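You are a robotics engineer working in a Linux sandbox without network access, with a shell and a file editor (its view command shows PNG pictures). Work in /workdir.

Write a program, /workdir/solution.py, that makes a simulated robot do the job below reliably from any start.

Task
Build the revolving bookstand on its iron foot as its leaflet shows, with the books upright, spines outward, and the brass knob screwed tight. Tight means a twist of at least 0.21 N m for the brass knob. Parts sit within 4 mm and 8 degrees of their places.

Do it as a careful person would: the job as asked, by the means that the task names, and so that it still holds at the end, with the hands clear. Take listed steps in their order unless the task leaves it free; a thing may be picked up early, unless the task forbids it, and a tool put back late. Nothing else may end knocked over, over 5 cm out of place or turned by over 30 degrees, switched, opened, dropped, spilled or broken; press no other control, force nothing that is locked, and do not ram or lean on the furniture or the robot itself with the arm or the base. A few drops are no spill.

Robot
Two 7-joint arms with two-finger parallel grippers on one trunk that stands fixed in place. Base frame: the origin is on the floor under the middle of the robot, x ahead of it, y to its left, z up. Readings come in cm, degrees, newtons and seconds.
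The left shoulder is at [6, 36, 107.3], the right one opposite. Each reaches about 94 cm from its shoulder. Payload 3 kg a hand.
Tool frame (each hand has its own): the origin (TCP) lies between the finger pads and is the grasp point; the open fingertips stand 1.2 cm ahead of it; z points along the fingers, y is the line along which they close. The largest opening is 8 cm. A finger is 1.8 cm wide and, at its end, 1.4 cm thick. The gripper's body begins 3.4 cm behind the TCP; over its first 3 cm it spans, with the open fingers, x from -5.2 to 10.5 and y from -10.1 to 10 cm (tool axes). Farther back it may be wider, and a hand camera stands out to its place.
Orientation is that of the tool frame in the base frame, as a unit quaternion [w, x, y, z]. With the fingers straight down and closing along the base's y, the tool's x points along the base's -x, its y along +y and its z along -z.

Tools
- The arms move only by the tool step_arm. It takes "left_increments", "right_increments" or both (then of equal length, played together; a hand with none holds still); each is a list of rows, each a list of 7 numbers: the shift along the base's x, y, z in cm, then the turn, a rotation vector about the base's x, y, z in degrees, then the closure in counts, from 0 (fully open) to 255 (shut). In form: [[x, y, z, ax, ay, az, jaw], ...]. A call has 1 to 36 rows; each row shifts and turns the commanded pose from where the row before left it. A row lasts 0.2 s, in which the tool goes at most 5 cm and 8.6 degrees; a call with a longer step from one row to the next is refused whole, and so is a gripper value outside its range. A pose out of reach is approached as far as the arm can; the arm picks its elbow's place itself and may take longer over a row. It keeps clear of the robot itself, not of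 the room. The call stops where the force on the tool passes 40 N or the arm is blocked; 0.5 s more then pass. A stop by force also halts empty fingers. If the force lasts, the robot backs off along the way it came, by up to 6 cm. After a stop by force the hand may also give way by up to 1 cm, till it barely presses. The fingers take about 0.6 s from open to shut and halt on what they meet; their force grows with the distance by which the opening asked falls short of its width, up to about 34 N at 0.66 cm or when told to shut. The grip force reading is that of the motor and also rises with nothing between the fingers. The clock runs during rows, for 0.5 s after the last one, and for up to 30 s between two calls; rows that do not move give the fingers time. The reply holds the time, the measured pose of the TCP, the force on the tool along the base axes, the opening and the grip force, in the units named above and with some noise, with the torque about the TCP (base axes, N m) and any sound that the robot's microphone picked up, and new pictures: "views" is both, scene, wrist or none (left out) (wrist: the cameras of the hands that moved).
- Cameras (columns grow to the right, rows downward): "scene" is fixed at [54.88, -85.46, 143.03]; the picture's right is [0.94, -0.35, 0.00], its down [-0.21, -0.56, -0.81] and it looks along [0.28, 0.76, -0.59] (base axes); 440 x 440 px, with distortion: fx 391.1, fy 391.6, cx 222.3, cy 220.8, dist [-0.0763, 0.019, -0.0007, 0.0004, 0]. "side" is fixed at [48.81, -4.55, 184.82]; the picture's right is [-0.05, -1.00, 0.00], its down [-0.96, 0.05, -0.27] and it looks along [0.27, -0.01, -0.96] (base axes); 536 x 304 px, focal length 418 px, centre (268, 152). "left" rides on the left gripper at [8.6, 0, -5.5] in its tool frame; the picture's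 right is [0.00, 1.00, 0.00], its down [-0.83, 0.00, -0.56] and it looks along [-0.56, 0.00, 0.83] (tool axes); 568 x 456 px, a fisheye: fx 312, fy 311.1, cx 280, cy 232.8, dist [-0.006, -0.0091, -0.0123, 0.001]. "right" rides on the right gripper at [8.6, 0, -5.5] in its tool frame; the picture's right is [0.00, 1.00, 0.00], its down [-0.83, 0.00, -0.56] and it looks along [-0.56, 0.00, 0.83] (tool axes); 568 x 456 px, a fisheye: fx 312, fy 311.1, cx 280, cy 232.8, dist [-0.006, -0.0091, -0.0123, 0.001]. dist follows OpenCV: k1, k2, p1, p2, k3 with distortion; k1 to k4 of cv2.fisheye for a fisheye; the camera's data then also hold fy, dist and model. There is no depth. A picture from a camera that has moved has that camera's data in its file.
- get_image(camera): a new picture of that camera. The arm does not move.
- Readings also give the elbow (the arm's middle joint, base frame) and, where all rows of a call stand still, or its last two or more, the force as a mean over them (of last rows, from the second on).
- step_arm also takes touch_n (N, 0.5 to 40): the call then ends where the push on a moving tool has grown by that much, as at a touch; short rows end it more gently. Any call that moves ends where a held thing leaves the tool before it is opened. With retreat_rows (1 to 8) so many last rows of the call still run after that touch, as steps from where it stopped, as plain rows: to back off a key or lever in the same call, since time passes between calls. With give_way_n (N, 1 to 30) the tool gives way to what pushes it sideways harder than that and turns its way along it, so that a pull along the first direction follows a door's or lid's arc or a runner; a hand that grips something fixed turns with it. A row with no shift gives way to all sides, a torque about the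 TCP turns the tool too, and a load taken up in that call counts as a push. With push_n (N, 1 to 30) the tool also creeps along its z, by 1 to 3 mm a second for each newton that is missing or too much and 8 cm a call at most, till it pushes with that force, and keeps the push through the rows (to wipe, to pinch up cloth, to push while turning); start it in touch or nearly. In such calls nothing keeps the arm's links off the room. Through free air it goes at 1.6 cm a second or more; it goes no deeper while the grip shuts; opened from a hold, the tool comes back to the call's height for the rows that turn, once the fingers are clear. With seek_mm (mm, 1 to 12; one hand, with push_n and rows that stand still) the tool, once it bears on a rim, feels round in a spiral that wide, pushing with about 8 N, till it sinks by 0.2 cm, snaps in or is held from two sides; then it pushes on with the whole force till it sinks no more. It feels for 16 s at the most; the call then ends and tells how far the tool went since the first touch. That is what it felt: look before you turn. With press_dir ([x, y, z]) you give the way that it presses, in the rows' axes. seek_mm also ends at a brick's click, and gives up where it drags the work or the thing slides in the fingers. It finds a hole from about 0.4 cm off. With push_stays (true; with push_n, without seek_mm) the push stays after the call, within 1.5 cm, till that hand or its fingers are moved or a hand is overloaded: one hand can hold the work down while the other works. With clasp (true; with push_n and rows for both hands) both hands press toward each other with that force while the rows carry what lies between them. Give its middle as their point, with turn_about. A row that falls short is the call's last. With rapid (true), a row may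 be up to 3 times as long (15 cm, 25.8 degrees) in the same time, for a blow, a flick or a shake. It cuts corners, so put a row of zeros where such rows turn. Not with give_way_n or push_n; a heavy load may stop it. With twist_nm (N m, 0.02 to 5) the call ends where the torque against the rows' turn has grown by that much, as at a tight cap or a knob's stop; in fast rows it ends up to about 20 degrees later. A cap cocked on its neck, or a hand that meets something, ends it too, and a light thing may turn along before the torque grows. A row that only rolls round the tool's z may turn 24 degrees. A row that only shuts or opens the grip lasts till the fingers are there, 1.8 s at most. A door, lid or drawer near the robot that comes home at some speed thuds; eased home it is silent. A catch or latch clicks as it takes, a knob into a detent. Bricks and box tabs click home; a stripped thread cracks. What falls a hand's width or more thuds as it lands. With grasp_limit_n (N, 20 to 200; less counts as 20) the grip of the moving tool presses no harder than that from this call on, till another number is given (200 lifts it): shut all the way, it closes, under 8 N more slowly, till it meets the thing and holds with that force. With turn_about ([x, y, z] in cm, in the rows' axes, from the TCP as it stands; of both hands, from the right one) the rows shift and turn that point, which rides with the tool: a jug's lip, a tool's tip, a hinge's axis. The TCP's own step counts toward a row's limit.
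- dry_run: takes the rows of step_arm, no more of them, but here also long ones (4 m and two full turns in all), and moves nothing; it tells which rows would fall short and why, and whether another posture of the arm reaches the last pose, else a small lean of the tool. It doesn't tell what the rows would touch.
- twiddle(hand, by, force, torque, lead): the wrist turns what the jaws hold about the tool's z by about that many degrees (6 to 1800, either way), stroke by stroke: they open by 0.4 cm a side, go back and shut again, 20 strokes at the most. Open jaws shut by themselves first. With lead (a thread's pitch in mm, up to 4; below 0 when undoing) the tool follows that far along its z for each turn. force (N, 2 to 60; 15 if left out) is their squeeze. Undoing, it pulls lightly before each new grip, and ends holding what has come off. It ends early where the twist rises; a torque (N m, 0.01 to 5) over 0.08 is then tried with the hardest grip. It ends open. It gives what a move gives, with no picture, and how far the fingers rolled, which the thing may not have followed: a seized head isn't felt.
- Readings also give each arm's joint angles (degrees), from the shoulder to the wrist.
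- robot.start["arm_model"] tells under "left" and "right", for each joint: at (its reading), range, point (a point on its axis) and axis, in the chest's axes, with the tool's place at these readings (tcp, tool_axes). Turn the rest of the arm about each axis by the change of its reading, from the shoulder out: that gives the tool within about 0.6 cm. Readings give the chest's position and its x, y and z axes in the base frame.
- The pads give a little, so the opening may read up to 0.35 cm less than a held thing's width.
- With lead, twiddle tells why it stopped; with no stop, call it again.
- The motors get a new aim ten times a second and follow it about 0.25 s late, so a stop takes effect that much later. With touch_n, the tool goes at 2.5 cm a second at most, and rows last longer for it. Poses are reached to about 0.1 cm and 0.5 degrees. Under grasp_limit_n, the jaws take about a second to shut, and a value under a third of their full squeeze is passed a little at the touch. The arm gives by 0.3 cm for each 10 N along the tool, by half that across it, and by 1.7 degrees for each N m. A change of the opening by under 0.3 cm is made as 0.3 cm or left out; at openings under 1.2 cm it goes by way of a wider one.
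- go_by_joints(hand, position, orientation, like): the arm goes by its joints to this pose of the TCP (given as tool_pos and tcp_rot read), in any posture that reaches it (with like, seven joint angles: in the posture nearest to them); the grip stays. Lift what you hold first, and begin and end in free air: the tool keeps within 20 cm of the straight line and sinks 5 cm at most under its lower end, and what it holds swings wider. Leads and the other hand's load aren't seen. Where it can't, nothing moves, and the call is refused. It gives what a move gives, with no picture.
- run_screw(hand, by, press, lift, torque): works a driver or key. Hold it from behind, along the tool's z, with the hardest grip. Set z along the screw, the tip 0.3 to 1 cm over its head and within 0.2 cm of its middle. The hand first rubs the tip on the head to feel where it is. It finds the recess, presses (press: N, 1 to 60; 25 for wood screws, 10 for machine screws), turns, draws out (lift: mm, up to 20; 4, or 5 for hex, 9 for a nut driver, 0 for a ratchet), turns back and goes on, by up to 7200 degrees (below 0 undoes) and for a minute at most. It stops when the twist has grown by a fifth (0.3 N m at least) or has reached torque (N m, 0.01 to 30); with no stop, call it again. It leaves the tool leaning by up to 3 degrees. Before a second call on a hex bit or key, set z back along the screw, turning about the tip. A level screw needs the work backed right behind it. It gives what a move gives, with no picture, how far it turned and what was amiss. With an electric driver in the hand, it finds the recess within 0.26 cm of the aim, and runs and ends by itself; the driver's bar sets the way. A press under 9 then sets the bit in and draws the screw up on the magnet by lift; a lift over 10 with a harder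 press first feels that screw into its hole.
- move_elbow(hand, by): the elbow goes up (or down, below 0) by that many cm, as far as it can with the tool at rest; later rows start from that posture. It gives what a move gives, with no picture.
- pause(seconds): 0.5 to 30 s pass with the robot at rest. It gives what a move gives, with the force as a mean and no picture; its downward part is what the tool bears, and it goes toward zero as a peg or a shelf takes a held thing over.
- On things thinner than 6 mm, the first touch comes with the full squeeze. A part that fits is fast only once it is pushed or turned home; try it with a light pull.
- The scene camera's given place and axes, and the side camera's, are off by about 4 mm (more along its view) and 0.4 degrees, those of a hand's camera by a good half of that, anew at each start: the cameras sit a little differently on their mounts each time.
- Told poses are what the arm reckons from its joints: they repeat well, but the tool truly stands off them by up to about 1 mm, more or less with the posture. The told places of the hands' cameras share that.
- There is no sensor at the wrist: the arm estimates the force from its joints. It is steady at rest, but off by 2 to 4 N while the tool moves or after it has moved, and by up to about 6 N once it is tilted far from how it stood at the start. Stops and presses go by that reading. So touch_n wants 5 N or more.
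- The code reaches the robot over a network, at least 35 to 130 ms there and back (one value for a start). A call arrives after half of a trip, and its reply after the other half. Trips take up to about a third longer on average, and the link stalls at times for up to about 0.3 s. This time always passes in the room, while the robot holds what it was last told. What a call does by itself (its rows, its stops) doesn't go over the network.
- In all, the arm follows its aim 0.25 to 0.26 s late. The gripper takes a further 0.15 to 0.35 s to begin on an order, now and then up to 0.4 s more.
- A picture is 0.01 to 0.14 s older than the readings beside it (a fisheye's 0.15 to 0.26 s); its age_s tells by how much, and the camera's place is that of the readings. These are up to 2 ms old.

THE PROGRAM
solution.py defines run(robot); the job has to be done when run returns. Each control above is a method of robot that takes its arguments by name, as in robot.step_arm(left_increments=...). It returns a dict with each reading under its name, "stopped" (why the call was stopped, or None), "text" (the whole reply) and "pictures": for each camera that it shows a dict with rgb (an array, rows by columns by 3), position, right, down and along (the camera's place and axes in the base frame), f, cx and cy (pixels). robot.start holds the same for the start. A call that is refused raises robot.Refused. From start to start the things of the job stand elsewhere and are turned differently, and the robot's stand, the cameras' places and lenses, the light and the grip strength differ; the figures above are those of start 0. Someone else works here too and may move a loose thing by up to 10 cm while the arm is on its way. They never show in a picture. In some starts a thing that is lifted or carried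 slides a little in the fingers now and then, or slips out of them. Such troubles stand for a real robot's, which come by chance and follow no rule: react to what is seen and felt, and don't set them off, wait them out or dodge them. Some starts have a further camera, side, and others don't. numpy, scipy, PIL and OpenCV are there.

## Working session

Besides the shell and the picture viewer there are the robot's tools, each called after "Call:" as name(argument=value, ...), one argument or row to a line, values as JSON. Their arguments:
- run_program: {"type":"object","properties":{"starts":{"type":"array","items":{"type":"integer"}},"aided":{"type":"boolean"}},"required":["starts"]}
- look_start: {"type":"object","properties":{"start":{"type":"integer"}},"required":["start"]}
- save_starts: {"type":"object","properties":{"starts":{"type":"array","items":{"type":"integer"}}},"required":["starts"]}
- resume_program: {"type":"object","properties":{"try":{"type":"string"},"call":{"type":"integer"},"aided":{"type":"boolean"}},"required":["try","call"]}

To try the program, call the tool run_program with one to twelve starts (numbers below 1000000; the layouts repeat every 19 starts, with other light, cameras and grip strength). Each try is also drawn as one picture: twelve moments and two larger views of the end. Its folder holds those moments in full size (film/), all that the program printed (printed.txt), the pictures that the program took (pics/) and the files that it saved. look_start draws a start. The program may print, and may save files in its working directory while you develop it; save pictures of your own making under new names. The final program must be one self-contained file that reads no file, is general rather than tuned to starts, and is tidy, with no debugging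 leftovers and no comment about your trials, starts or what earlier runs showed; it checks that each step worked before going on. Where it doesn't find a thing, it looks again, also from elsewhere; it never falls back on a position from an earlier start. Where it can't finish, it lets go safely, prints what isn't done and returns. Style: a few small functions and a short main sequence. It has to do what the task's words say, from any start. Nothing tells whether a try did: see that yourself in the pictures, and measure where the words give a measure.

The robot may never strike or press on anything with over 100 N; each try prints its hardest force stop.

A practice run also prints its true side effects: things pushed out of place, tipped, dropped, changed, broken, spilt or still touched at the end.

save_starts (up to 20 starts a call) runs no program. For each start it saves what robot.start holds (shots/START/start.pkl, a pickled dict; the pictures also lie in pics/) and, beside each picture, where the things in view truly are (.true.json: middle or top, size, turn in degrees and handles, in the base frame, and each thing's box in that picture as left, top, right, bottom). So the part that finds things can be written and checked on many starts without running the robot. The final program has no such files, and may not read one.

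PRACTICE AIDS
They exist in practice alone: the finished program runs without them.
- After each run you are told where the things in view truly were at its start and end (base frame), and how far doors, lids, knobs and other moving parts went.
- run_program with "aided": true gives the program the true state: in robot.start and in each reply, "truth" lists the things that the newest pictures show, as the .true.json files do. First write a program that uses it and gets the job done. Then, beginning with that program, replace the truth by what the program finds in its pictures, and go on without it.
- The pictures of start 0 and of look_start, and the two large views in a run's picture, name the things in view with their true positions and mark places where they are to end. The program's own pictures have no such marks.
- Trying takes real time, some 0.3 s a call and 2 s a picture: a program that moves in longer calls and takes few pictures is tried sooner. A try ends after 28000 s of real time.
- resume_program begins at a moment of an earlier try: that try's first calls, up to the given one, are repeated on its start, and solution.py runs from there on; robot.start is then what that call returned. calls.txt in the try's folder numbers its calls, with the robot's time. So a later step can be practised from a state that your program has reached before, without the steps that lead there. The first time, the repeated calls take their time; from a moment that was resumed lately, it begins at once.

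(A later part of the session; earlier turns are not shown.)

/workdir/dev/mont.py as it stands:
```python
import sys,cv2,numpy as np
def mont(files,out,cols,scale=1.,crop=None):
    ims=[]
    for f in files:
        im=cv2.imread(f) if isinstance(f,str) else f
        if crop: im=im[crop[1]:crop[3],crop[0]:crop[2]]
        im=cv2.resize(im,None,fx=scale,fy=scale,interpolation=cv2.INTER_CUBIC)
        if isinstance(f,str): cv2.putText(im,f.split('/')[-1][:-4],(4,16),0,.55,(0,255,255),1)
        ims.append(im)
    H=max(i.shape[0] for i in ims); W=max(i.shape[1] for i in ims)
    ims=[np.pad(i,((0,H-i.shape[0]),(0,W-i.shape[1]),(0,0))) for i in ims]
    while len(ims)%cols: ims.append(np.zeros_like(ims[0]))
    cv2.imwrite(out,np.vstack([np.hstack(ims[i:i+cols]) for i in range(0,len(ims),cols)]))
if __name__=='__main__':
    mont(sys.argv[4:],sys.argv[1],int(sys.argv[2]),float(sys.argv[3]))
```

```bash
cd /workdir; cat src/d_arm.py src/e_books.py src/f_find.py src/g_plan.py
```

```text
# ---------------------------------------------------------------- arms

class Arm:
    """One arm: where it can go, and moves that keep track of its commanded pose."""

    UPPER, FORE, FORE_BEND, WRIST_OFFSET, WRIST_TO_TCP = 32.66, 39.28, 12.1, 8.8, 21.04

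    def __init__(self, robot, side):
        self.robot, self.side = robot, side
        self.sign = 1 if side == "left" else -1
        model = robot.start["arm_model"][side]
        self.shoulder = np.add(robot.start["chest position"], model["point"][0])
        self.roll_range = model["range"][6]
        self.jaw, self.mount = 0, np.eye(4)
        self.load = self.hold = self.source = None
        self.read(robot.start)
        self.aim = self.pose

    def read(self, reply):
        w, x, y, z = reply[self.side + "_tcp_rot"]
        self.pose = shift(*reply[self.side + "_tool_pos"])
        self.pose[:3, :3] = Rotation.from_quat([x, y, z, w]).as_matrix()
        self.opening = reply[self.side + "_opening"]
        self.force = np.array(reply[self.side + "_ft_force"])
        self.roll = reply[self.side + "_joint angles"][6]
        self.stopped = reply["stopped"]
        if self.load:
            self.load.pose = self.pose @ self.hold

    def posture(self, poses):
        """With the elbow up: the wrist's distance from the shoulder, its bend and its roll."""
        fingers = poses[..., :3, 2]
        flange = poses[..., :3, 3] - self.WRIST_TO_TCP * fingers - self.shoulder
        forearm = unit(flange * [1, 1, 0]) - 0.6 * UP
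        for _ in range(4):
            outward = unit(forearm - dot(forearm, fingers)[..., None] * fingers)
            wrist = flange - self.WRIST_OFFSET * outward
            span = length(wrist)
            cosine = (span ** 2 + self.FORE ** 2 - self.UPPER ** 2) / (2 * span * self.FORE)
            slope = np.arcsin(wrist[..., 2] / span) - np.arccos(np.clip(cosine, -1, 1)) - np.radians(self.FORE_BEND)
            forearm = unit(wrist * [1, 1, 0]) * np.cos(slope)[..., None] + UP * np.sin(slope)[..., None]
        bend = np.degrees(np.arccos(np.clip(dot(forearm, fingers), -1, 1)))
        roll = np.degrees(np.arctan2(-dot(outward, poses[..., :3, 1]), -dot(outward, poses[..., :3, 0])))
        middle = np.mean(self.roll_range)
        return span, bend, middle + wrap(self.sign * roll - middle)

    def reaches(self, poses):
        span, bend, roll = self.posture(poses)
        low, high = self.roll_range
        return (span < self.UPPER + self.FORE - 0.7) & (bend > 14) & (roll > low + 8) & (roll < high - 8)

    def coordinates(self, pose):
        """Position, lean and yaw of a hand pose, the yaw unwound as the wrist has to take it."""
        upright = pose @ FINGERS_DOWN
        bearing = pose[:2, 3] - self.shoulder[:2]
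        rough = np.degrees(np.arctan2(bearing[1], bearing[0])) + self.sign * self.posture(pose)[2]
        lean = unit(np.cross(UP, upright[:3, 2]))[:2] * tilt_of(upright)
        return np.r_[pose[:3, 3], lean, rough + wrap(yaw_of(upright) - rough)]

    def between(self, start, end, stride=2.5):
        """Poses from start to end, a row apart."""
        first, last = self.coordinates(start), self.coordinates(end)
        count = int(np.ceil(max(length((last - first)[:3]) / stride, length((last - first)[3:]) / 7.5, 1)))
        steps = np.linspace(first, last, count + 1)[1:]
        leans = Rotation.from_rotvec(steps[:, 3:] * [1, 1, 0], degrees=True)
        poses = np.tile(np.eye(4), (count, 1, 1))
        poses[:, :3, :3] = (leans * Rotation.from_rotvec(steps[:, 3:] * UP, degrees=True)).as_matrix()
        poses[:, :3, 3] = steps[:, :3]
        return poses @ FINGERS_DOWN

    def rows(self, path, stride):
        rows, last = [], self.aim
        for waypoint in path:
            for pose in [*self.between(last, waypoint, stride), waypoint]:
                rows.append([*map(float, step_between(last, pose)), self.jaw])
                last = pose
        return rows

    def move(self, *path, stride=3.5, **options):
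        """Go through the poses of path. Tells whether the arm got there."""
        rows = self.rows(path, stride) + [[0, 0, 0, 0, 0, 0, self.jaw]]
        for first in range(0, len(rows), 36):
            self.read(self.robot.step_arm(**{self.side + "_increments": rows[first:first + 36]}, **options))
            if self.stopped:
                break
        self.aim = path[-1] if path else self.aim
        off = length(step_between(self.pose, self.aim).reshape(2, 3))
        if self.stopped or (off > (0.12, 0.7)).any():
            self.aim = self.pose
        if self.load and self.opening < 0.3:
            lost, self.load = self.load, None
            raise Slip(lost)
        return not self.stopped and (off < (0.7, 3)).all()

    def go(self, *path, **options):
        if not self.move(*path, **options) and (self.stopped or not self.move(path[-1], **options)):
            raise Trouble(f"the {self.side} arm didn't get through ({self.stopped or 'out of reach'})")

    def grip(self, opening):
        self.jaw = int(np.clip(round(255 * (1 - opening / 8)), 0, 255))
        self.move()

    def view(self):
        return View(self.robot.get_image(camera=self.side)["pictures"][self.side], self)


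# ---------------------------------------------------------------- telling books apart

COVER = patch([-1.6, -0.8, 0, 0.8, 1.6], 1.5, [1.2, 1.8, 4.0, 6.1, 6.6])
SPINE = patch(2.75, [-0.7, 0.7], np.linspace(1.2, 6.6, 8))
TITLE = np.r_[patch(np.linspace(-1.2, 1.2, 9), 1.5, 5.1), patch([-0.1, 0, 0.1], 1.5, [2.75, 2.9, 3.05])]

# Logarithms of red over green, blue over green and brightness: the cloths in the leaflet's order, then paper.
COLOURS = ["red", "blue", "yellow", "green"]
TINTS = np.array([(0.8, 0, 3.7), (-0.18, 0.48, 3.85), (0.22, -0.95, 4.1), (-0.25, -0.24, 3.65), (0.04, -0.07, 4.55)])


def sightings(views, scene, pose, points, axis):
    """For each view of a face: how good the view is, and the white-balanced colours (NaN where hidden)."""
    points = carry_points(pose, points)
    for view in views:
        sight = view.eye - points.mean(0)
        facing = unit(sight) @ pose[:3, axis]
        shown = view.shows(points, scene) if facing > 0.15 else np.zeros(1)
        if shown.mean() > 0.3:
            yield (shown.mean() * (25 * facing / length(sight)) ** 2,
                   np.where(shown[:, None], view.colours(points) / view.white, np.nan))


def tint_misfits(views, scene, pose, points, axis):
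    """How far a face is from each of the tints."""
    misfits = np.zeros(len(TINTS))
    for weight, colours in sightings(views, scene, pose, points, axis):
        red, green, blue = np.log(np.nanmedian(colours, 0).clip(0) + 8)
        misfits += weight * length((TINTS - [red - green, blue - green, (red + green + blue) / 3]) * [1, 0.8, 0.5])
    return misfits


def title_misfit(views, scene, pose):
    """Below 0 if there is print where this pose puts the title, above 0 if the cover is plain there."""
    misfit = 0.0
    for weight, colours in sightings(views, scene, pose, np.r_[TITLE, TITLE + 0.75 * UP, TITLE - 0.75 * UP], 1):
        ink, above, below = colours[:, :2].mean(1).reshape(3, -1)
        contrast = ((2 * ink - above - below) / (above + below + 20))[~np.isnan(ink + above + below)]
        if len(contrast) > 4:
            misfit += weight * (0.04 - min(abs(contrast.mean()), 0.12))
    return misfit


def read_book(book, views, scene):
    """Add what the views tell of colour, spine and head; then flip the pose so that x points to
    the spine and z to the head."""
    poses = book.pose @ book.shape.flips
    backs = np.array([tint_misfits(views, scene, pose, SPINE, 0) for pose in poses[:2]])
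    covers = sum(tint_misfits(views, scene, pose, COVER, 1) for pose in poses[:2])
    titles = np.array([title_misfit(views, scene, pose) for pose in poses])
    book.misfits += np.tile(covers[:4] + backs[:, :4] + backs[::-1, 4:], (2, 1)) + titles[:, None]
    best = np.argmin(book.misfits.min(1) - 0.008 * poses[:, 2, 2])
    book.pose, book.misfits = poses[best], book.misfits[np.arange(4) ^ best]


def name_colours(books):
    """There are two books of each colour."""
    for index, slot in zip(*optimize.linear_sum_assignment(np.repeat([book.misfits[0] for book in books], 2, 1))):
        books[index].colour = COLOURS[slot // 2]


# ---------------------------------------------------------------- finding the parts

COUNTS = {"shelf": 1, "top": 1, "foot": 1, "mat": 1, "table": 1, "divider rack": 1, "post rack": 1,
          "book": 8, "divider": 4, "post": 4, "knob": 1}
FIXTURES = ("table", "mat", "divider rack", "post rack")
SIDES = {"book": [turn(x=90), turn(y=90)], "divider": [turn(x=90), turn(y=90)], "post": [turn(x=90)],
         "knob": [turn(x=17), turn(x=28), turn(x=90), turn(x=103)], "shelf": [turn(x=115)], "top": [turn(x=180)]}
SURE, LIKELY, POSSIBLE = 0.48, 0.36, 0.28


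def headings(shape, side):
    """The side turned every way about the vertical that looks different."""
    period = shape.period if abs(side[2, 2]) > 0.999 or shape.period == 180 else 360
    return spins(min(30 / shape.radius, 20), period or 1) @ side


def standing(kind):
    """Poses of a part that stands on the bench."""
    shape = SHAPES[kind]
    if kind in ("table", "mat"):
        return [shift(z=TABLE) @ turn(z=yaw) for yaw in np.arange(-5, 5, 0.7)]
    return [shift(z=floor) @ way for way in headings(shape, np.eye(4)) for floor in (MAT, TABLE)[:1 + (kind == "knob")]]


def lying(kind):
    """Poses of a part that lies flat, on the bench or on another part."""
    shape = SHAPES[kind]
    return [shape.resting(way, MAT + height) for side in [np.eye(4), *SIDES.get(kind, [])]
            for way in headings(shape, side) for height in (-0.85, 0, 1, 3.4, 7.6, 12.8)]


def leaning(kind):
    """Poses of a part at any slant."""
    shape = SHAPES[kind]
    step, steepest = min(55 / shape.radius, 20), 45 if kind in ("shelf", "top", "foot") else 91
    sides = [turn(x=tilt) @ roll for tilt in np.arange(step, steepest + 30 * (not shape.period), step)
             for roll in spins(15, shape.period or 1)]
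    return [shape.resting(yaw @ side, MAT + height) for side in sides for yaw in spins(step) for height in (0, 3.4)]


class Search:
    """Makes out the parts in a set of views. Ghosts are finds that have proved wrong."""

    def __init__(self, views, ghosts=(), flat=False):
        self.views, self.ghosts, self.flat, self.found, self.candidates = views, ghosts, flat, [], []

    def missing(self, kind):
        return COUNTS[kind] - sum(part.kind == kind for part in self.found)

    def settle(self, part, scene):
        """Fit a part as resting where it is put, unless it clearly tilts or lies at another height."""
        others = [other for other in scene if other is not part]
        fit([part], self.views, others)
        if not self.flat and part.kind not in FIXTURES and part.support > 0.12:
            loose = Part(part.kind, part.pose)
            fit([loose], self.views, others, LOOSE)
            if loose.support > part.support + 0.04:
                part.pose, part.support = loose.pose, loose.support

    def consider(self, candidates, scene, least):
        """Take the best candidates, as far as they are wanted and have room."""
        for part in candidates:
            self.settle(part, scene)
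        self.candidates = sorted(self.candidates + candidates, key=lambda part: -part.support)
        for part in self.candidates:
            if (part.support > least and self.missing(part.kind) and not any(map(part.overlaps, self.found))
                    and not any(ghost.kind == part.kind and part.is_at(ghost.pose, 1, 15) for ghost in self.ghosts)):
                self.found.append(part)

    def seek(self, stances, kinds, least=SURE):
        sweep, known = None, None
        for kind in filter(self.missing, kinds):
            if known != len(self.found):
                sweep, known = Sweep(self.views, self.found), len(self.found)
            poses = sweep.proposals([Part(kind, np.eye(4))], stances(kind), 2 * self.missing(kind) + 8)
            self.consider([Part(kind, pose) for pose in poses], self.found, least)

    def seek_rack(self, kind):
        """Find a rack together with the parts in it."""
        rack = Part(kind, np.eye(4))
        for rack.pose in Sweep(self.views, self.found).proposals([rack, *rack_parts(rack)], standing(kind), 1):
            group = [rack, *rack_parts(rack)]
            self.consider(group, self.found + group, POSSIBLE)


def rack_parts(rack):
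    """The parts as they would stand in a full rack."""
    kind, lift = ("divider", 0.2) if rack.kind == "divider rack" else ("post", 0.5)
    return [Part(kind, rack.pose @ shift(x, 0, lift) @ turn(z=90)) for x in (-6.45, -2.15, 2.15, 6.45)]


def calibrate(views):
    """Fit the cameras' mounts on the large parts that stand on the mat, and return those."""
    search = Search(views, flat=True)
    for kinds in (("shelf", "top", "foot"), ("book",)):
        search.seek(standing, kinds, POSSIBLE)
        for view in views:
            view.explain([])
        for _ in range(2):
            fit(search.found, views, reaches=(6, 5, 4, 3, 2, 2), calibrate=True)
    return search.found


# ---------------------------------------------------------------- planning

# Where a part may be held: the point between the pads, whether they close along its x rather than
# its y, its width there, the hand's leans relative to it, and what speaks against that hold.
SLIGHT, ANY = range(-30, 31, 15), range(-180, 180, 15)
HOLDS = {
    "foot": [((0, 0, 3.7), False, 1.2, SLIGHT, 0)],
    "shelf": [((0, 0, 11.55), False, 1.76, SLIGHT, 0), ((0, 0, 8.5), False, 3, ANY, 3)],
    "top": [((0, 0, 2.4), False, 4, SLIGHT, 0)],
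    "knob": [((0, 0, 1.35), False, 3, [0], 0), ((0, 0, 1.1), False, 3, ANY, 1)],
    "divider": [((0, 0, 9.4), False, 0.8, SLIGHT, 0), ((0, 0, 8.6), True, 5.6, ANY, 1), ((0, 0, 4.75), True, 5.6, ANY, 1)],
    "post": [((0, 0, 9.0), False, 1.2, ANY, 0), ((0, 0, 4.8), False, 1.2, ANY, 1)],
    "book": [((2.45, 0, 7), False, 3, [0], 0), ((0, 0, 6.4), False, 3, SLIGHT, 0.5)]
    + [((x, 0, z), False, 3, ANY, 1) for x in (-1.7, 1.7) for z in (1.1, 3.8, 6.5)]
    + [((0, 0, z), True, 5.5, ANY, 1) for z in (1.1, 3.8, 6.5)],
}
GAP, BACKED = 1.3, shift(z=-3.5)
Grasps = collections.namedtuple("Grasps", "poses widths costs final")
Goal = collections.namedtuple("Goal", "poses entry relief cost spin place", defaults=(0, 0, None))
Plan = collections.namedtuple("Plan", "cost part arm grasp width pose goal")


@functools.cache
def hand_cloud(opening):
    boxes = hand_boxes(opening)
    return np.float32(np.vstack([box_points(*box, spacing) for box, spacing in zip(boxes, [0.9, 1, 0.9, 2] + [0.6] * 6)]))


@functools.cache
def grasps_of(kind):
    """The hand's poses in the part's frame. Only those of the first hold serve to put it in its place."""
    shape, found = SHAPES[kind], []
    for index, (point, crosswise, width, leans, cost) in enumerate(HOLDS[kind]):
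        for yaw, lean in itertools.product((0, 180) if kind == "book" else (0,), leans):
            grasp = hand_pose(*point, yaw + 90 * crosswise, lean)
            if not inside(carry_points(inverse(grasp), shape.sparse), hand_boxes(width + GAP)[:4], 0.3).any():
                found.append((grasp, width, cost, index == 0))
    return Grasps(*map(np.array, zip(*found)))


class Relief:
    """The height of the bench and of all that is on it, widened by a margin."""

    def __init__(self, clouds, margin=0.25):
        points = np.vstack(clouds)
        heights = np.where(GRID[..., 0] > max(96, points[:, 0].max() + 2), 110, TABLE)
        np.maximum.at(heights, cells_of(points), points[:, 2])
        size = 2 * round(margin / CELL) + 1
        self.heights = cv2.dilate(heights, cv2.getStructuringElement(cv2.MORPH_ELLIPSE, (size, size)))

    def clearance(self, poses, cloud):
        gaps = [np.zeros(0)]
        for first in range(0, len(poses), 200):
            points = carry_points(np.float32(poses[first:first + 200]), cloud)
            gaps.append((points[..., 2] - self.heights[cells_of(points)]).min(1))
        return np.concatenate(gaps)


def raised(hands, width, relief):
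    """The hands lifted till they clear the relief, and by how much."""
    lifts = np.maximum(0.13 - relief.clearance(hands, hand_cloud(width + GAP)), 0)
    return hands + lifts[:, None, None] * (shift(z=1) - np.eye(4)), lifts


def rate(arm, goal, grasps, wanted):
    """For each pose of the goal and each wanted grasp, how awkward that is for the arm (inf: impossible)."""
    hands = goal.poses[:, None] @ grasps.poses
    lean, skew = 180 - tilt_of(hands), np.abs(hands[..., 2, 1])
    costs = goal.cost + grasps.costs + lean / 15 + 8 * skew + np.maximum(-arm.sign * hands[..., 1, 3], 0) / 15
    fine = (lean < 62) & (skew < 0.55) & wanted
    if goal.place:
        fine &= grasps.final
        if goal.entry[:2].any():
            outward = unit(hands[..., :2, 0]) @ unit(goal.entry[:2])
            fine, costs = fine & (outward > 0.3), costs + 3 * (1 - outward)
    for moved in (hands, hands @ BACKED, shift(*goal.entry) @ hands):
        fine[fine] = arm.reaches(moved[fine])
    for width in set(grasps.widths):
        these = fine & (grasps.widths == width)
        clear, lifts = raised(hands[these], width, goal.relief)
        reserve = 0 if goal.place else 1.22 * np.abs(clear[:, 2, 2]) + 0.9 * np.abs(clear[:, 2, 0]) - 0.2
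        costs[these] += 1.5 * lifts
        fine[these] = lifts <= reserve
        if goal.entry[:2].any():
            these &= fine
            fine[these] = goal.relief.clearance(shift(*goal.entry) @ hands[these], hand_cloud(width)) > 0.5
    return np.where(fine, costs, np.inf)


class Options:
    """The cheapest way to hold a part at each of some goals, for each arm and grasp."""

    def __init__(self, arms, kind, goals, wanted):
        grasps, variants = grasps_of(kind), symmetries(kind)
        self.goals, self.costs = goals, np.full((len(goals), len(arms), len(grasps.poses)), np.inf)
        self.poses = np.zeros(self.costs.shape + (4, 4))
        for (g, goal), (a, arm) in itertools.product(enumerate(goals), enumerate(arms)):
            poses = (goal.poses[:, None] @ variants).reshape(-1, 4, 4)
            costs = rate(arm, goal._replace(poses=poses), grasps, np.broadcast_to(wanted, self.costs.shape[1:])[a])
            self.costs[g, a], self.poses[g, a] = costs.min(0), poses[costs.argmin(0)]


def plan_move(arms, part, relief, goals, stations, luck):
    """The first hop of the cheapest way to bring the part to one of the goals, if need be by
    putting it down at stations and taking it anew. luck varies the choice."""
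    grasps = grasps_of(part.kind)
    start = Options(arms, part.kind, [Goal(part.pose[None], UP, relief)], True)
    taking = start.costs[0] + luck(start.costs[0].shape)
    ends = Options(arms, part.kind, goals + stations, bool(stations) | np.isfinite(taking))
    costs = ends.costs.copy()
    for _ in range(3 if stations else 0):
        onward = (ends.costs[len(goals):] + costs.min(0)).min((1, 2))
        costs[len(goals):] = ends.costs[len(goals):] + onward[:, None, None] + 10
    costs += taking + luck((len(costs), 1, 1))
    if not np.isfinite(costs).any():
        return None
    end, arm, grasp = np.unravel_index(costs.argmin(), costs.shape)
    variant = inverse(part.pose) @ start.poses[0, arm, grasp]
    return Plan(costs.min(), part, arms[arm], variant @ grasps.poses[grasp], grasps.widths[grasp],
                ends.poses[end, arm, grasp] @ inverse(variant), ends.goals[end])


def plan_route(arm, end, relief):
    """Poses that take the hand and its load to end: up, across and down. A load goes round things
    rather than over them, and stays away from the table's edge."""
    start, cloud, vias = arm.aim, hand_cloud(round(arm.opening, 1)), [np.zeros(3)]
    if arm.load:
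        cloud = np.float32(np.r_[cloud, carry_points(arm.hold, arm.load.shape.sparse)])
        vias += [(start[:3, 3] - end[:3, 3]) * share + (x, y, 0) for share in (-0.3, 0, 0.3)
                 for x in range(-12, 13, 4) for y in (-8, 0, 8)]
    straight = arm.between(start, end, 1)
    middle, routes = straight[(len(straight) - 1) // 2], []
    for via in vias:
        path = [start, shift(*via[:2]) @ middle, end] if np.any(via) else [start, end]
        poses = np.vstack([arm.between(one, other, 1.2) for one, other in zip(path, path[1:])])
        needs = poses[:, 2, 3] - relief.clearance(poses, cloud) + (0.8 if arm.load else 1.5)
        height = max(needs.max(), end[2, 3], start[2, 3])
        poses[:, 2, 3] = height
        cost = height + 0.1 * len(poses) + 0.5 * max(62 - poses[:, 0, 3].min(), 0) + 20 * (~arm.reaches(poses)).any()
        routes.append((cost + 0.5 * np.any(via), [shift(z=height - pose[2, 3]) @ pose for pose in path]))
    return min(routes, key=lambda route: route[0])[1]
```

```bash
cd /workdir; cat src/h_bench.py src/i_hands.py
```

```text
# ---------------------------------------------------------------- the leaflet

# A part's place on the shelf (the shelf's own: on the foot), where it comes in from, and how deep it sinks.
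Place = collections.namedtuple("Place", "kind colour pose entry depth")
STEPS = [[Place("shelf", None, shift(z=2), (0, 0, 3.9), 3.1)],
         [Place("divider", None, bay @ shift(4.475, 1.095, 0.4), (1.2, 0, 1.8), 1.0) for bay in QUARTERS],
         [Place("post", None, bay @ shift(6.6, -6.6, 0.5), (0.9, -0.9, 1.7), 0.9) for bay in QUARTERS],
         *[[Place("book", colour, QUARTERS[COLOURS.index(colour)] @ shift(4.45, side, 1.4), (5, 0, 0.3), 0)]
           for colour in ("blue", "red", "green", "yellow") for side in (-1.08, -4.2)],
         [Place("top", None, shift(z=10), (0, 0, 4.2), 2.0)],
         [Place("knob", None, shift(z=12.17), (0, 0, 2.2), 1.25)]]
PLACES = [place for step in STEPS for place in step]
STICKING_OUT = shift(x=1.7)
SWEEP_RADIUS = 11.3

VIEWPOINTS = {"left": [(62, 24, 0), (67, 6, 0), (73, 8, -90), (77, -3, -180), (80, 20, -180), (71, 26, -100)],
              "right": [(64, -37, 0), (69, -19, 0), (75, -17, 90), (75, -15, 180), (82, -33, 180), (69, -39, 100)]}


# ---------------------------------------------------------------- the bench

class Bench:
    """What the robot knows of the parts, and how it learns more."""

    def __init__(self, robot):
        self.robot, self.arms = robot, [Arm(robot, side) for side in ("left", "right")]
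        self.parts, self.ghosts, self.surveyed, self.tight = [], [], False, False
        self.setbacks, self.random = 0, np.random.default_rng(1)

    def all(self, *kinds):
        return [part for part in self.parts if part.kind in kinds]

    def one(self, kind):
        if not self.all(kind):
            raise Trouble(f"can't find the {kind}")
        return self.all(kind)[0]

    def luck(self, size):
        """Noise for the planner, so that it doesn't repeat what has just failed."""
        return self.random.uniform(0, min(1.5 * self.setbacks, 12), size)

    # ------------------------------------------------------------ the stand

    def base(self, place):
        return self.one("foot" if place.kind == "shelf" else "shelf")

    def occupant(self, place):
        if not self.all("foot" if place.kind == "shelf" else "shelf"):
            return None
        pose, parts = self.base(place).pose @ place.pose, self.all(place.kind)
        if place.kind == "shelf":
            return next((part for part in parts if length(part.pose[:3, 3] - pose[:3, 3]) < 0.5), None)
        return next((part for part in parts if part.colour == place.colour and part.is_at(pose, 0.38, 7)), None)

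    def placed(self):
        return [part for part in map(self.occupant, PLACES) if part]

    def riders(self):
        """The parts that rest on the shelf."""
        if not self.occupant(PLACES[0]):
            return []
        back = inverse(self.one("shelf").pose)
        stand = np.array([[(0, 0, 9), (8, 8, 7.5)]])
        return [part for part in self.parts if part.kind != "shelf" and inside(carry_points(back, part.middle()[None]), stand)]

    def follow_shelf(self, views, spread=()):
        """Fit the shelf anew, and take along what rests on it."""
        shelf, riders = self.one("shelf"), self.riders()
        before = shelf.pose
        refit(shelf, [before @ turn(z=angle) for angle in (0, *spread)], views, self.parts)
        for part in riders:
            part.pose = shelf.pose @ inverse(before) @ part.pose
        return shelf.support

    def name_bays(self):
        """Of the shelf's four like poses, take the one that has the most books in their bays."""
        shelf, counts = self.one("shelf"), []
        poses = shelf.pose @ QUARTERS
        for shelf.pose in poses:
            counts.append(len(self.placed()))
        shelf.pose = poses[np.argmax(counts)]

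    # ------------------------------------------------------------ moving about

    def relief(self, without=(), margin=0.25):
        return Relief([part.cloud() for part in self.parts if part not in without] or [np.zeros((1, 3))], margin)

    def park(self, arm):
        home = hand_pose(48, 48 * arm.sign, 105)
        if length(arm.aim[:3, 3] - home[:3, 3]) > 2:
            arm.go(*plan_route(arm, home, self.relief(margin=1)))

    def travel(self, arm, end, alone=True):
        """Bring the hand to end, gently where it comes down among the parts."""
        for other in self.arms:
            if alone and other is not arm:
                self.park(other)
        route = plan_route(arm, end, self.relief([arm.load], 0.75))
        near = shift(z=min(route[-1][2, 3] - end[2, 3], 4)) @ end
        arm.go(*route, near, stride=2.2 if arm.load else 3.5)
        if near[2, 3] > end[2, 3] + 0.1:
            arm.go(end, touch_n=10)

    # ------------------------------------------------------------ looking

    def tour(self, scatter):
        """Pictures of the whole bench, from viewpoints that are scattered by so much."""
        views = []
        for arm in self.arms:
            self.park(arm)
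        for arm in self.arms:
            arm.jaw = 0
            for viewpoint in VIEWPOINTS[arm.side]:
                x, y, yaw = viewpoint + scatter * self.random.uniform((-6, -7, -20), (1, 7, 20))
                pose = hand_pose(x, y, 100, yaw, -15)
                if arm.reaches(pose):
                    arm.go(pose)
                    views.append(arm.view())
            self.park(arm)
        return views

    def survey(self):
        """Look over the bench till all the parts are found."""
        views = []
        for scatter in (self.setbacks > 1, 1, 1):
            views += self.tour(scatter)
            if self.recognise(views):
                break
        self.surveyed = True

    def recognise(self, views):
        for view in views:
            view.explain([])
        if not self.all("shelf"):
            self.parts += [part for part in calibrate(views) if not any(map(part.overlaps, self.parts))]
        elif self.occupant(PLACES[0]):
            self.follow_shelf(views, range(-42, 45, 6))
        search = Search(views, self.ghosts)
        if self.occupant(PLACES[-2]):
            search.found = [part for part in self.placed() if part.kind != "knob"]
        search.consider([part for part in self.parts if part not in search.found], self.parts, LIKELY)
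        self.parts = search.found
        for kind in filter(search.missing, ("divider rack", "post rack")):
            search.seek_rack(kind)
        search.seek(standing, ("shelf", "top", "foot", "mat", "table"), LIKELY)
        search.consider([part for part in self.expected() if search.missing(part.kind)], self.parts, LIKELY)
        for stances in (standing, lying, leaning):
            search.seek(stances, COUNTS)
        search.consider([], [], POSSIBLE)
        for book in self.all("book"):
            read_book(book, views, self.parts)
        if self.all("book") and self.all("shelf"):
            name_colours(self.all("book"))
            self.name_bays()
        return not any(map(search.missing, COUNTS))

    def expected(self):
        """Parts as they would stand in the racks and on the stand."""
        parts = [part for rack in self.all("divider rack", "post rack") for part in rack_parts(rack)]
        for place in PLACES:
            if self.all("foot") and self.all("shelf"):
                parts += [Part(place.kind, self.base(place).pose @ place.pose @ shift(z=lift))
                          for lift in (0, place.depth) if place.depth or not lift]
        return [part for part in parts if not any(map(part.overlaps, self.parts))]

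    def confirm(self, arm, part, play=RESTING):
        """Look at a part from where the hand is, and correct its pose."""
        view, before = arm.view(), part.pose
        if part in self.riders():
            self.follow_shelf([view])
            before = part.pose
        refit(part, [before], [view], self.parts, play)
        if part.support < SURE:
            guesses = [nudged(before, np.r_[x, y, 0, 0, 0, 0]) for x in (0, -0.4, 0.4) for y in (0, -0.4, 0.4)]
            refit(part, guesses, [view], self.parts, play)
        if part.support < POSSIBLE and part.seen > 6:
            self.ghosts.append(Part(part.kind, before))
            raise Trouble(f"the {part} isn't where it was expected")
        return view


# ---------------------------------------------------------------- handling

IN_HAND = (0.1, 0.03, 0.06, 0.3, 1, 0.5)
SLID = (0.5, 0.03, 0.5, 0.3, 8, 0.5)
ROCKING = (0.05, 0.05, 0.1, 3, 3, 2)


def pick(bench, plan):
    """Take hold of the part, after a last look. Tells whether it was still as the plan had it."""
    arm, part, before, colour = plan.arm, plan.part, plan.part.pose, plan.part.colour
    relief = bench.relief([part])
    arm.grip(plan.width + GAP)
    bench.travel(arm, raised(part.pose @ plan.grasp[None], plan.width, relief)[0][0] @ BACKED)
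    view = bench.confirm(arm, part)
    if part.kind == "book":
        read_book(part, [view], bench.parts)
        name_colours(bench.all("book"))
    if part.colour != colour or not part.is_at(before, 1, 10):
        return False
    hand = raised(part.pose @ plan.grasp[None], plan.width, relief)[0][0]
    arm.move(hand @ BACKED, hand, touch_n=8)
    if length(arm.pose[:3, 3] - hand[:3, 3]) > 0.45:
        raise Trouble(f"the fingers met something on their way to the {part}")
    arm.grip(0)
    if not -0.5 < arm.opening - plan.width < 0.3:
        raise Trouble(f"the fingers missed the {part}")
    arm.load, arm.hold, arm.source = part, inverse(arm.pose) @ part.pose, part.pose
    return True


def look_at_load(bench, arm):
    """Find out how the load sits in the fingers."""
    view, part = arm.view(), arm.load
    before = part.pose
    refit(part, [before], [view], bench.parts, IN_HAND, arm.pose)
    if part.support < SURE:
        slid = Part(part.kind, before)
        refit(slid, [arm.pose @ shift(z=down) @ turn(y=swing) @ arm.hold for down in (0, 0.4, 0.8) for swing in (0, -5, 5)],
              [view], [other for other in bench.parts if other is not part], SLID, arm.pose)
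        if slid.support > part.support + 0.1:
            part.pose = slid.pose
    arm.hold = inverse(arm.pose) @ part.pose
    return view


def carry(bench, arm, pose):
    """Lift the load clear, and take it to the pose."""
    arm.go(nudged(arm.aim, np.r_[1.7 * (arm.load.pose[:3, 2] if tilt_of(arm.load.pose) < 15 else UP), 0, 0, 0]), stride=1)
    look_at_load(bench, arm)
    bench.travel(arm, pose @ inverse(arm.hold))


def release(arm):
    """Open the fingers a little and back off."""
    width, arm.load = arm.opening, None
    arm.grip(width + GAP)
    arm.go(arm.aim @ BACKED, stride=1.5)


def set_down(bench, arm, pose):
    """Lower the load, which hangs just above the pose, till it rests, and let go."""
    part = arm.load
    look_at_load(bench, arm)
    hand = pose @ inverse(arm.hold)
    arm.move(shift(z=0.8) @ hand, touch_n=8)
    arm.move(shift(z=-0.1) @ hand, stride=0.3, touch_n=8)
    release(arm)
    part.pose = part.shape.resting(shift(z=-pose[2, 3]) @ pose, carry_points(pose, part.shape.cloud)[:, 2].min())
    bench.confirm(arm, part)


def steer(arm, pose):
    """Bring the load's lower end to the pose as closely as the joints allow."""
    for _ in range(5):
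        error = step_between(arm.load.pose, pose)
        if length(error[:2]) < 0.02 and abs(error[2]) < 0.1 and length(error[3:]) < 0.6:
            return
        arm.aim = arm.pose
        arm.move(pose @ inverse(arm.hold), touch_n=8)


def sight(bench, arm, base):
    """Look at the load and at what it goes on in one picture, so that the camera's errors cancel."""
    view = look_at_load(bench, arm)
    if base.kind == "shelf":
        if bench.follow_shelf([view]) < POSSIBLE and base.seen > 25 and bench.follow_shelf([view], range(-12, 13, 3)) < POSSIBLE:
            raise Trouble("the stand isn't where it was")
    return view


def height_over(bench, arm, base, seat):
    """How far the load stands above its seat. The shelf rocks if the load bears on it."""
    rocked, view = Part(base.kind, base.pose), arm.view()
    if arm.load.kind in ("divider", "post"):
        fit([rocked], [view], [part for part in bench.parts if part is not base], ROCKING)
    return (inverse(rocked.pose @ seat) @ arm.load.pose)[2, 3], view


def insert(bench, arm, place, seat):
    """Lower the load into its seat, which is given in the frame of the part below. After a miss,
    look again and try a little to the side."""
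    part, base = arm.load, bench.base(place)
    rim = place.entry[2] - 0.8
    for attempt in range(14):
        aside = shift(*0.035 * np.sqrt(attempt // 2) * ROUND[9 * attempt % 24] * (3 if part.kind in ("shelf", "knob") else 1))
        for gap in (0.7, 0.2) if attempt == 0 else (0.2,):
            arm.move(base.pose @ seat @ shift(z=rim + gap) @ inverse(arm.hold), touch_n=8)
            sight(bench, arm, base)
        if part.kind == "top":
            arm.move(base.pose @ seat @ shift(z=place.depth + 0.2) @ inverse(arm.hold), touch_n=6)
        steer(arm, aside @ base.pose @ seat @ shift(z=place.depth + 0.15))
        arm.move(shift(z=-place.depth - 0.15) @ arm.aim, stride=0.3, touch_n=6)
        height, view = height_over(bench, arm, base, seat)
        if height < 0.3 or (part.kind == "knob" and height < place.depth - 0.2):
            return
        arm.move(shift(z=place.depth - height + 1.2) @ arm.aim)
    raise Trouble(f"the {part} doesn't go into its place")


def slide_in(bench, arm, place, seat):
    """Slide the held book into its bay as far as there is room for the fingers."""
    shelf = bench.one("shelf")
    sight(bench, arm, shelf)
    steer(arm, shelf.pose @ seat @ shift(*place.entry))
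    arm.go(shelf.pose @ seat @ shift(z=0.25) @ inverse(arm.hold), stride=0.6, touch_n=7)
    arm.move(shelf.pose @ seat @ shift(z=-0.02) @ inverse(arm.hold), stride=0.2, touch_n=7)


def push_home(bench, book, place):
    """Push a book that sticks out of its bay in by the spine, with the fingers shut."""
    shelf = bench.one("shelf")
    for lean in (0, 15, 30):
        tip = hand_pose(3.65 + 0.1 * np.sin(np.radians(lean)), 0, 5.5, 180, lean)
        hands = shelf.pose @ place.pose @ np.array([shift(x) @ tip for x in (0, 4.3)])
        arms = [arm for arm in bench.arms if arm.reaches(hands).all()]
        if arms:
            break
    else:
        return turn_stand(bench, 60)
    arm = min(arms, key=lambda arm: length(arm.aim[:3, 3] - hands[0, :3, 3]))
    out = (inverse(shelf.pose @ place.pose) @ book.pose)[0, 3]
    arm.grip(0.6)
    bench.travel(arm, shelf.pose @ place.pose @ shift(out + 0.9) @ tip)
    arm.move(shelf.pose @ place.pose @ tip, stride=0.4, touch_n=7)
    arm.go(shelf.pose @ place.pose @ shift(1.5) @ tip, shelf.pose @ place.pose @ shift(1.5, 0, 4) @ tip, stride=1.5)
    book.pose = shelf.pose @ place.pose
    bench.confirm(arm, book)


def turn_stand(bench, angle):
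    """Turn the stand by its tenon."""
    shelf, relief = bench.one("shelf"), bench.relief()
    grasps = QUARTERS @ hand_pose(0, 0, 11.4)
    plans = [Plan(abs(roll - np.mean(arm.roll_range)) + 5 * span, shelf, arm, grasp, 1.76, None, None)
             for arm in bench.arms for grasp in grasps
             if arm.reaches(shelf.pose @ np.array([turn(z=share * angle) for share in (0, 0.25, 0.5, 0.75, 1)]) @ grasp).all()
             for span, _, roll in [arm.posture(shelf.pose @ turn(z=angle / 2) @ grasp)]]
    if not plans:
        raise Trouble("the stand is out of reach")
    plan, riders, before = min(plans, key=lambda plan: plan.cost), bench.riders(), shelf.pose
    if pick(bench, plan):
        arm = plan.arm
        arm.move(*[shelf.pose @ turn(z=share * angle) @ inverse(arm.hold) for share in np.linspace(0, 1, int(abs(angle) / 60) + 2)[1:]])
        release(arm)
    for part in riders:
        part.pose = shelf.pose @ inverse(before) @ part.pose
    if bench.follow_shelf([plan.arm.view()], (-6, -3, 3, 6)) < POSSIBLE:
        raise Trouble("the stand didn't turn as meant")


def steady_stand(bench, arm):
    """Put the open fingers against an edge of the top plate, so that the stand can't turn."""
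    hands = bench.one("top").pose @ QUARTERS @ hand_pose(-9.15, 0, 0.05, 0, 70)
    bearing = unit(hands[:, :2, 3] - arm.shoulder[:2])
    hand = hands[np.argmax(dot(hands[:, :2, 2], bearing) + 2 * arm.reaches(hands) - 0.3 * arm.sign * hands[:, 1, 2])]
    arm.grip(8)
    bench.travel(arm, hand @ shift(z=-5), alone=False)
    arm.move(hand, stride=1, touch_n=7)


def screw_on(bench, arm, place, seat):
    """Start the held knob on its thread and run it down till it is tight."""
    knob, shelf, helper = arm.load, bench.one("shelf"), next(other for other in bench.arms if other is not arm)
    turns = [angle for angle in range(-330, 331, 15) if arm.reaches(arm.aim @ turn(z=angle))]
    wound = max(turns, key=lambda angle: arm.coordinates(arm.aim @ turn(z=angle))[5])
    arm.go(arm.aim @ turn(z=wound))
    seat = inverse(shelf.pose) @ knob.pose @ shift(z=-place.entry[2])
    seat = shift(z=place.pose[2, 3]) @ turn(z=yaw_of(seat))
    steady_stand(bench, helper)
    insert(bench, arm, place, seat)
    arm.move(*[arm.aim @ turn(z=angle) for angle in (100, 200, 290)], push_n=4, twist_nm=0.3)
    arm.aim, arm.load = arm.pose, None
    for _ in range(4):
        arm.read(bench.robot.twiddle(hand=arm.side, by=1080, lead=1.25, torque=0.28))
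        if "rose to the torque" in (arm.stopped or ""):
            break
    arm.aim, knob.pose = arm.pose, arm.pose @ arm.hold
    bench.tight = "rose to the torque" in (arm.stopped or "")
    release(arm)
    helper.go(helper.aim @ shift(z=-5), stride=1.5)
    bench.surveyed = False
```

```bash
cd /workdir; cat src/j_job.py; cat dev/off.py; cat dev/build.sh; ls dev runs v
```

```text
# ---------------------------------------------------------------- the job

def free_spots(bench, part, site):
    """Places on the mat with the most room round them, away from the stand and the table's edge."""
    others = bench.relief([part], 0.25).heights
    free = (np.abs(others - MAT) < 0.2) & (length(GRID - site) > SWEEP_RADIUS) & (GRID[..., 0] > 57.5)
    room, spots = np.minimum(CELL * ndimage.distance_transform_edt(free), 7.5), []
    worth = np.where(room > 3, room - 0.04 * length(GRID - part.pose[:2, 3]) - 0.1 * np.abs(GRID[..., 0] - 68), -np.inf)
    while len(spots) < 6 and np.isfinite(worth).any():
        spots.append(GRID[np.unravel_index(worth.argmax(), CELLS)])
        worth[length(GRID - spots[-1]) < 6] = -np.inf
    return spots


def stations(bench, part, site, upright_only=False):
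    """Goals on free spots of the mat, one for each way the part can rest there."""
    shape, relief, roomy = part.shape, bench.relief([part]), bench.relief([part], 1)
    sides = [] if part.kind == "post" else [np.eye(4)]
    if part.kind == "post" or (not upright_only and tilt_of(part.pose) > 20):
        sides += {"book": [turn(x=90), turn(x=-90), turn(y=90), turn(y=-90)], "divider": [turn(x=90)],
                  "post": [turn(x=90)], "knob": [turn(x=90)]}.get(part.kind, [])
    goals = []
    for spot, side, yaw in itertools.product(free_spots(bench, part, site), sides, spins(30)):
        pose = shape.resting(yaw @ side)
        pose[:2, 3] = spot - pose[:2, 2] * shape.height / 2
        stand_off = length(carry_points(pose, shape.sparse)[:, :2] - site).min()
        if roomy.clearance(pose[None], shape.sparse) > -0.15 and stand_off > SWEEP_RADIUS:
            goals.append(Goal(pose[None], 1.2 * UP, relief, 0.05 * length(spot - part.pose[:2, 3])))
    return goals


def seats(bench, places, angles):
    """Goals for the places, with the stand turned by each of the angles."""
    base, goals = bench.base(places[0]), []
    turning = [base, *bench.riders()]
    for angle in angles:
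        motion = base.pose @ turn(z=angle) @ inverse(base.pose)
        relief = Relief([carry_points(motion, part.cloud()) if part in turning else part.cloud() for part in bench.parts
                         if part.kind != places[0].kind or part.kind in ("divider", "post", "book")])
        for place in places:
            pose = motion @ base.pose @ place.pose @ (STICKING_OUT if place.kind == "book" else np.eye(4))
            entry = pose[:3, :3] @ place.entry
            if place.kind != "book" or relief.clearance(shift(*entry) @ pose[None], 1.2 * SHAPES["book"].sparse) > 0.1:
                goals.append(Goal(pose @ spins(15, 90 if place.kind == "shelf" else 1), entry * np.abs(entry) ** 0 * (np.abs(entry) > 0.05),
                                  relief, (4 + abs(angle) / 90) * bool(angle), angle, place))
    return goals


def best_plan(bench, parts, goals, site=None):
    """The best plan for any of the parts; with the stand's site given, also by way of stations."""
    plans = [plan_move(bench.arms, part, bench.relief([part]), goals,
                       [] if site is None else stations(bench, part, site), bench.luck) for part in parts]
    return min(filter(None, plans), key=lambda plan: plan.cost, default=None)


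def follow(bench, plan):
    """Do what the plan says next: turn the stand, or move the part."""
    arm, goal, place = plan.arm, plan.goal, plan.goal.place
    if goal.spin:
        return turn_stand(bench, goal.spin)
    if not place:
        if pick(bench, plan):
            carry(bench, arm, shift(*goal.entry) @ plan.pose)
            set_down(bench, arm, plan.pose)
        return
    base = bench.base(place)
    seat = inverse(base.pose) @ plan.pose
    if place.kind in ("shelf", "top"):
        bench.travel(arm, shift(z=6) @ plan.pose @ plan.grasp)
        bench.confirm(arm, base)
    if not pick(bench, plan):
        return
    carry(bench, arm, shift(*goal.entry) @ base.pose @ seat)
    if place.kind == "knob":
        return screw_on(bench, arm, place, seat)
    (slide_in if place.kind == "book" else insert)(bench, arm, place, seat)
    release(arm)
    plan.part.pose = base.pose @ seat
    bench.confirm(arm, plan.part)


def put_aside(bench, parts, site):
    """Move one of the parts to a free spot. Tells whether that could be done."""
    for part in parts:
        goals = stations(bench, part, site, upright_only=True)
        plan = best_plan(bench, [part], goals) or best_plan(bench, [part], goals, site)
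        if plan:
            follow(bench, plan)
            return True
    return False


def distances_from(part, sites, above):
    """How near the part's points above that height come to each site."""
    points = carry_points(part.pose, part.shape.sparse)
    points = points[points[:, 2] > above, :2]
    return spatial.cKDTree(points).query(sites)[0] if len(points) else np.full(len(sites), np.inf)


def in_the_way(part, sites):
    """At which sites the part would keep the foot from standing or the shelf from turning."""
    under = distances_from(part, sites, MAT + 0.1) < 6.7
    return under if part.kind == "shelf" else under | (distances_from(part, sites, MAT + 1.7) < SWEEP_RADIUS)


def choose_site(bench):
    """Where the stand is built: within reach of both arms, and with the least to be moved."""
    foot, mat = bench.one("foot"), bench.one("mat")
    sites = np.r_[foot.pose[None, :2, 3], GRID[::4, ::4].reshape(-1, 2)]
    moved = length(sites - sites[0])
    near, far = np.sort([length(sites - arm.shoulder[:2]) for arm in bench.arms], 0)
    costs = 5 * (moved > 0) + 0.4 * moved + 40 * np.maximum(near - 79.3 + 0.5 * (moved > 0), 0) + 2 * np.maximum(far - 84, 0)
    costs += 5 * np.maximum(66 - sites[:, 0], 0) + 100 * (np.abs(sites - mat.pose[:2, 3]) > (10, 34)).any(1)
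    for part in bench.parts:
        if part not in (foot, mat):
            costs += {"book": 6, "knob": 6, "top": 20, "shelf": 30}.get(part.kind, 100) * in_the_way(part, sites)
    return sites[costs.argmin()]


def sticking_out(bench, place):
    """The book that stands in the mouth of this place, if any."""
    pose = bench.one("shelf").pose @ place.pose
    return next((book for book in bench.all("book") for out in np.arange(0.3, 3.1, 0.2)
                 if book.colour == place.colour and book.is_at(pose @ shift(out), 0.45, 10)), None)


def advance(bench, places):
    """Do the next thing that brings a part to one of these places."""
    kind, colour, foot = places[0].kind, places[0].colour, bench.one("foot")
    if kind == "book" and sticking_out(bench, places[0]):
        return push_home(bench, sticking_out(bench, places[0]), places[0])
    site = choose_site(bench) if kind == "shelf" else foot.pose[:2, 3]
    placed = bench.placed()
    loose = [part for part in bench.parts if part.kind not in (*FIXTURES, "foot") and part not in placed]
    parts = [part for part in loose if (part.kind, part.colour) == (kind, colour)]
    if not parts:
        raise Trouble(f"can't find a {colour or 'loose'} {kind}")
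    strays = [part for part in loose if in_the_way(part, site[None])[0]]
    if strays and put_aside(bench, strays, site):
        return
    if length(site - foot.pose[:2, 3]) > 0.5:
        parts, goals = [foot], [Goal(shift(*site, MAT)[None], 1.2 * UP, bench.relief([foot]))]
        plan = best_plan(bench, parts, goals)
    else:
        goals = seats(bench, places, [0])
        plan = best_plan(bench, parts, goals)
        if not plan or plan.cost > 6:
            goals += seats(bench, places, [angle for angle in range(-165, 181, 15) if angle and kind not in ("shelf", "knob")])
            plan = best_plan(bench, parts, goals)
    plan = plan or best_plan(bench, parts, goals, site)
    if plan:
        return follow(bench, plan)
    neighbours = sorted((part for part in loose if part not in parts and part.kind == "book"),
                        key=lambda part: length(part.middle() - parts[0].middle()))
    bench.setbacks += 1
    if not put_aside(bench, neighbours[:2], site):
        raise Trouble(f"no way to take the {parts[0]} to its place")


def let_go(bench):
    """Put back what a hand still holds, and draw both hands clear."""
    for arm in bench.arms:
        try:
            if arm.load:
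                source = arm.source
                carry(bench, arm, shift(z=1.8) @ source)
                arm.move(source @ inverse(arm.hold), stride=0.4, touch_n=7)
        except Trouble:
            if arm.load:
                arm.move(shift(z=MAT - arm.load.cloud()[:, 2].min()) @ arm.aim, touch_n=7)
        arm.load = None
        arm.grip(min(arm.opening + GAP, 8))
        if arm.aim[2, 3] < 98:
            arm.move(arm.aim @ BACKED, stride=1.5)
            arm.move(shift(z=100 - arm.aim[2, 3]) @ arm.aim)


def open_places(bench):
    """The empty places of the first step that isn't done."""
    for step in STEPS:
        places = [place for place in step if not bench.occupant(place)]
        if places:
            return places
    return []


def run(robot):
    bench = Bench(robot)
    for _ in range(200):
        try:
            if not bench.surveyed:
                bench.survey()
            places = open_places(bench)
            if not places or bench.setbacks > 12:
                break
            count = len(bench.placed())
            advance(bench, places)
            if len(bench.placed()) > count:
                bench.setbacks, bench.ghosts = 0, []
        except Trouble as trouble:
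            print(trouble)
            if isinstance(trouble, Slip):
                bench.parts.remove(trouble.part)
            let_go(bench)
            bench.surveyed, bench.setbacks = False, bench.setbacks + 1
    for arm in bench.arms:
        bench.park(arm)
    undone = [f"{place.colour or ''} {place.kind}".strip() for place in PLACES if not bench.occupant(place)]
    print("Not in place: " + ", ".join(undone) if undone else "Done." if bench.tight else "The knob isn't tight.")
"""offline helpers"""
import sys,os,glob,json,pickle,subprocess,time
sys.path.insert(0,'/workdir/dev')
subprocess.run(['/workdir/dev/build.sh','/tmp/lib_%d.py'%os.getpid()]); exec(compile(open('/tmp/lib_%d.py'%os.getpid()).read(),'/tmp/lib_%d.py'%os.getpid(),'exec'))
from cam import loadpic
from mont import mont
np.set_printoptions(precision=2,suppress=True,linewidth=160)
class FakeRobot:
    start=pickle.load(open('/workdir/shots/0/start.pkl','rb'))
def _camtool():
    p=FakeRobot.start['pictures']['left']; a=Arm(FakeRobot,'left'); return inverse(a.pose)@View(p,a).told
CAMTOOL=_camtool()
def loadviews(files,opening=8,arms=None):
    arms=arms or {s:Arm(FakeRobot,s) for s in('left','right')}; V=[]
    for f in files:
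        a=arms['left' if 'left' in os.path.basename(f) else 'right']; p=loadpic(f); a.opening=opening
        v=View(p,a); v.hand=v.told@inverse(CAMTOOL); v.file=f; V.append(v)
    return V,arms
def survey_files(n): return [f for f in sorted(glob.glob(f'/workdir/runs/0[12][90]_start{38+n%19}/pics/*.png')) if '/000_' not in f]
def truth(n):
    T={}
    for f in glob.glob(f'/workdir/shots/{n%19}/pics/*.true.json'):
        t=json.load(open(f)); t=t['things'] if isinstance(t,dict) else t
        for x in t: T[(x['name'],tuple(x['centre']))]=x
    return list(T.values())
def overlay(view,parts,scene=(),size=400,whole=False):
    uv=[view.project(carry_points(parts[i].pose,p)) for i,v,p,t,w in visible_edges(parts,[view],scene)]
    if not uv and not whole: return None
    uv=np.vstack(uv) if uv else np.zeros((0,2))
    if whole: k=size/568; A=np.array([[k,0,0],[0,k,0]]); dim=(size,int(456*k))
    else:
        c=(uv.min(0)+uv.max(0))/2; h=max(25,(uv.max(0)-uv.min(0)).max()/2+10); k=size/2/h; A=np.array([[k,0,size/2-k*c[0]],[0,k,size/2-k*c[1]]]); dim=(size,size)
    im=cv2.warpAffine((255*(view.rgb[:,:,::-1]/255.)**.75).astype(np.uint8),A,dim,flags=cv2.INTER_CUBIC)
    for u in uv@A[:,:2].T+A[:,2]: cv2.circle(im,(int(u[0]*16),int(u[1]*16)),14,(0,255,0),-1,cv2.LINE_AA,4)
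    return im
#!/bin/sh
# usage: dev/build.sh out [extra files]
out=$1; shift; cd /workdir; cat src/[a-z]_*.py "$@" > $out
dev:
P_left.pkl
P_right.pkl
build.sh
cam.py
e1.py
e2.py
e3.py
e4.py
e5.py
e6.py
e7.py
e8.py
e9.py
lay
m1.py
m2.py
m3.py
m4.py
m5.py
m6.py
m7.py
meas.py
mont.py
off.py
s1.py
s2.py
t1.py
t10.py
t11.py
t12.py
t2.py
t3.py
t4.py
t5.py
t6.py
t7.py
t8.py
t9.py
xlib.py

runs:
002_start13
003_start0
004_start0
005_start0
006_start0
007_start0
008_start0
009_start0
010_start0
011_start0
012_start0
013_start0
013_start1
013_start19
013_start2
013_start20
013_start3
013_start4
013_start5
014_start19
015_start19
016_start19
017_start19
018_start19
019_start38
019_start39
019_start40
019_start41
019_start42
019_start43
019_start44
019_start45
019_start46
019_start47
020_start48
020_start49
020_start50
020_start51
020_start52
020_start53
020_start54
020_start55
020_start56
021_start0
022_start57
022_start59
022_start62
022_start64
022_start68
022_start70
022_start73
022_start74

v:
0_left.png
0_right.png
0_scene.png
0_side.png
a.png
b.png
leaf009.png
leaf018.png
leaf_final.png
side_0.png
side_9.png
```

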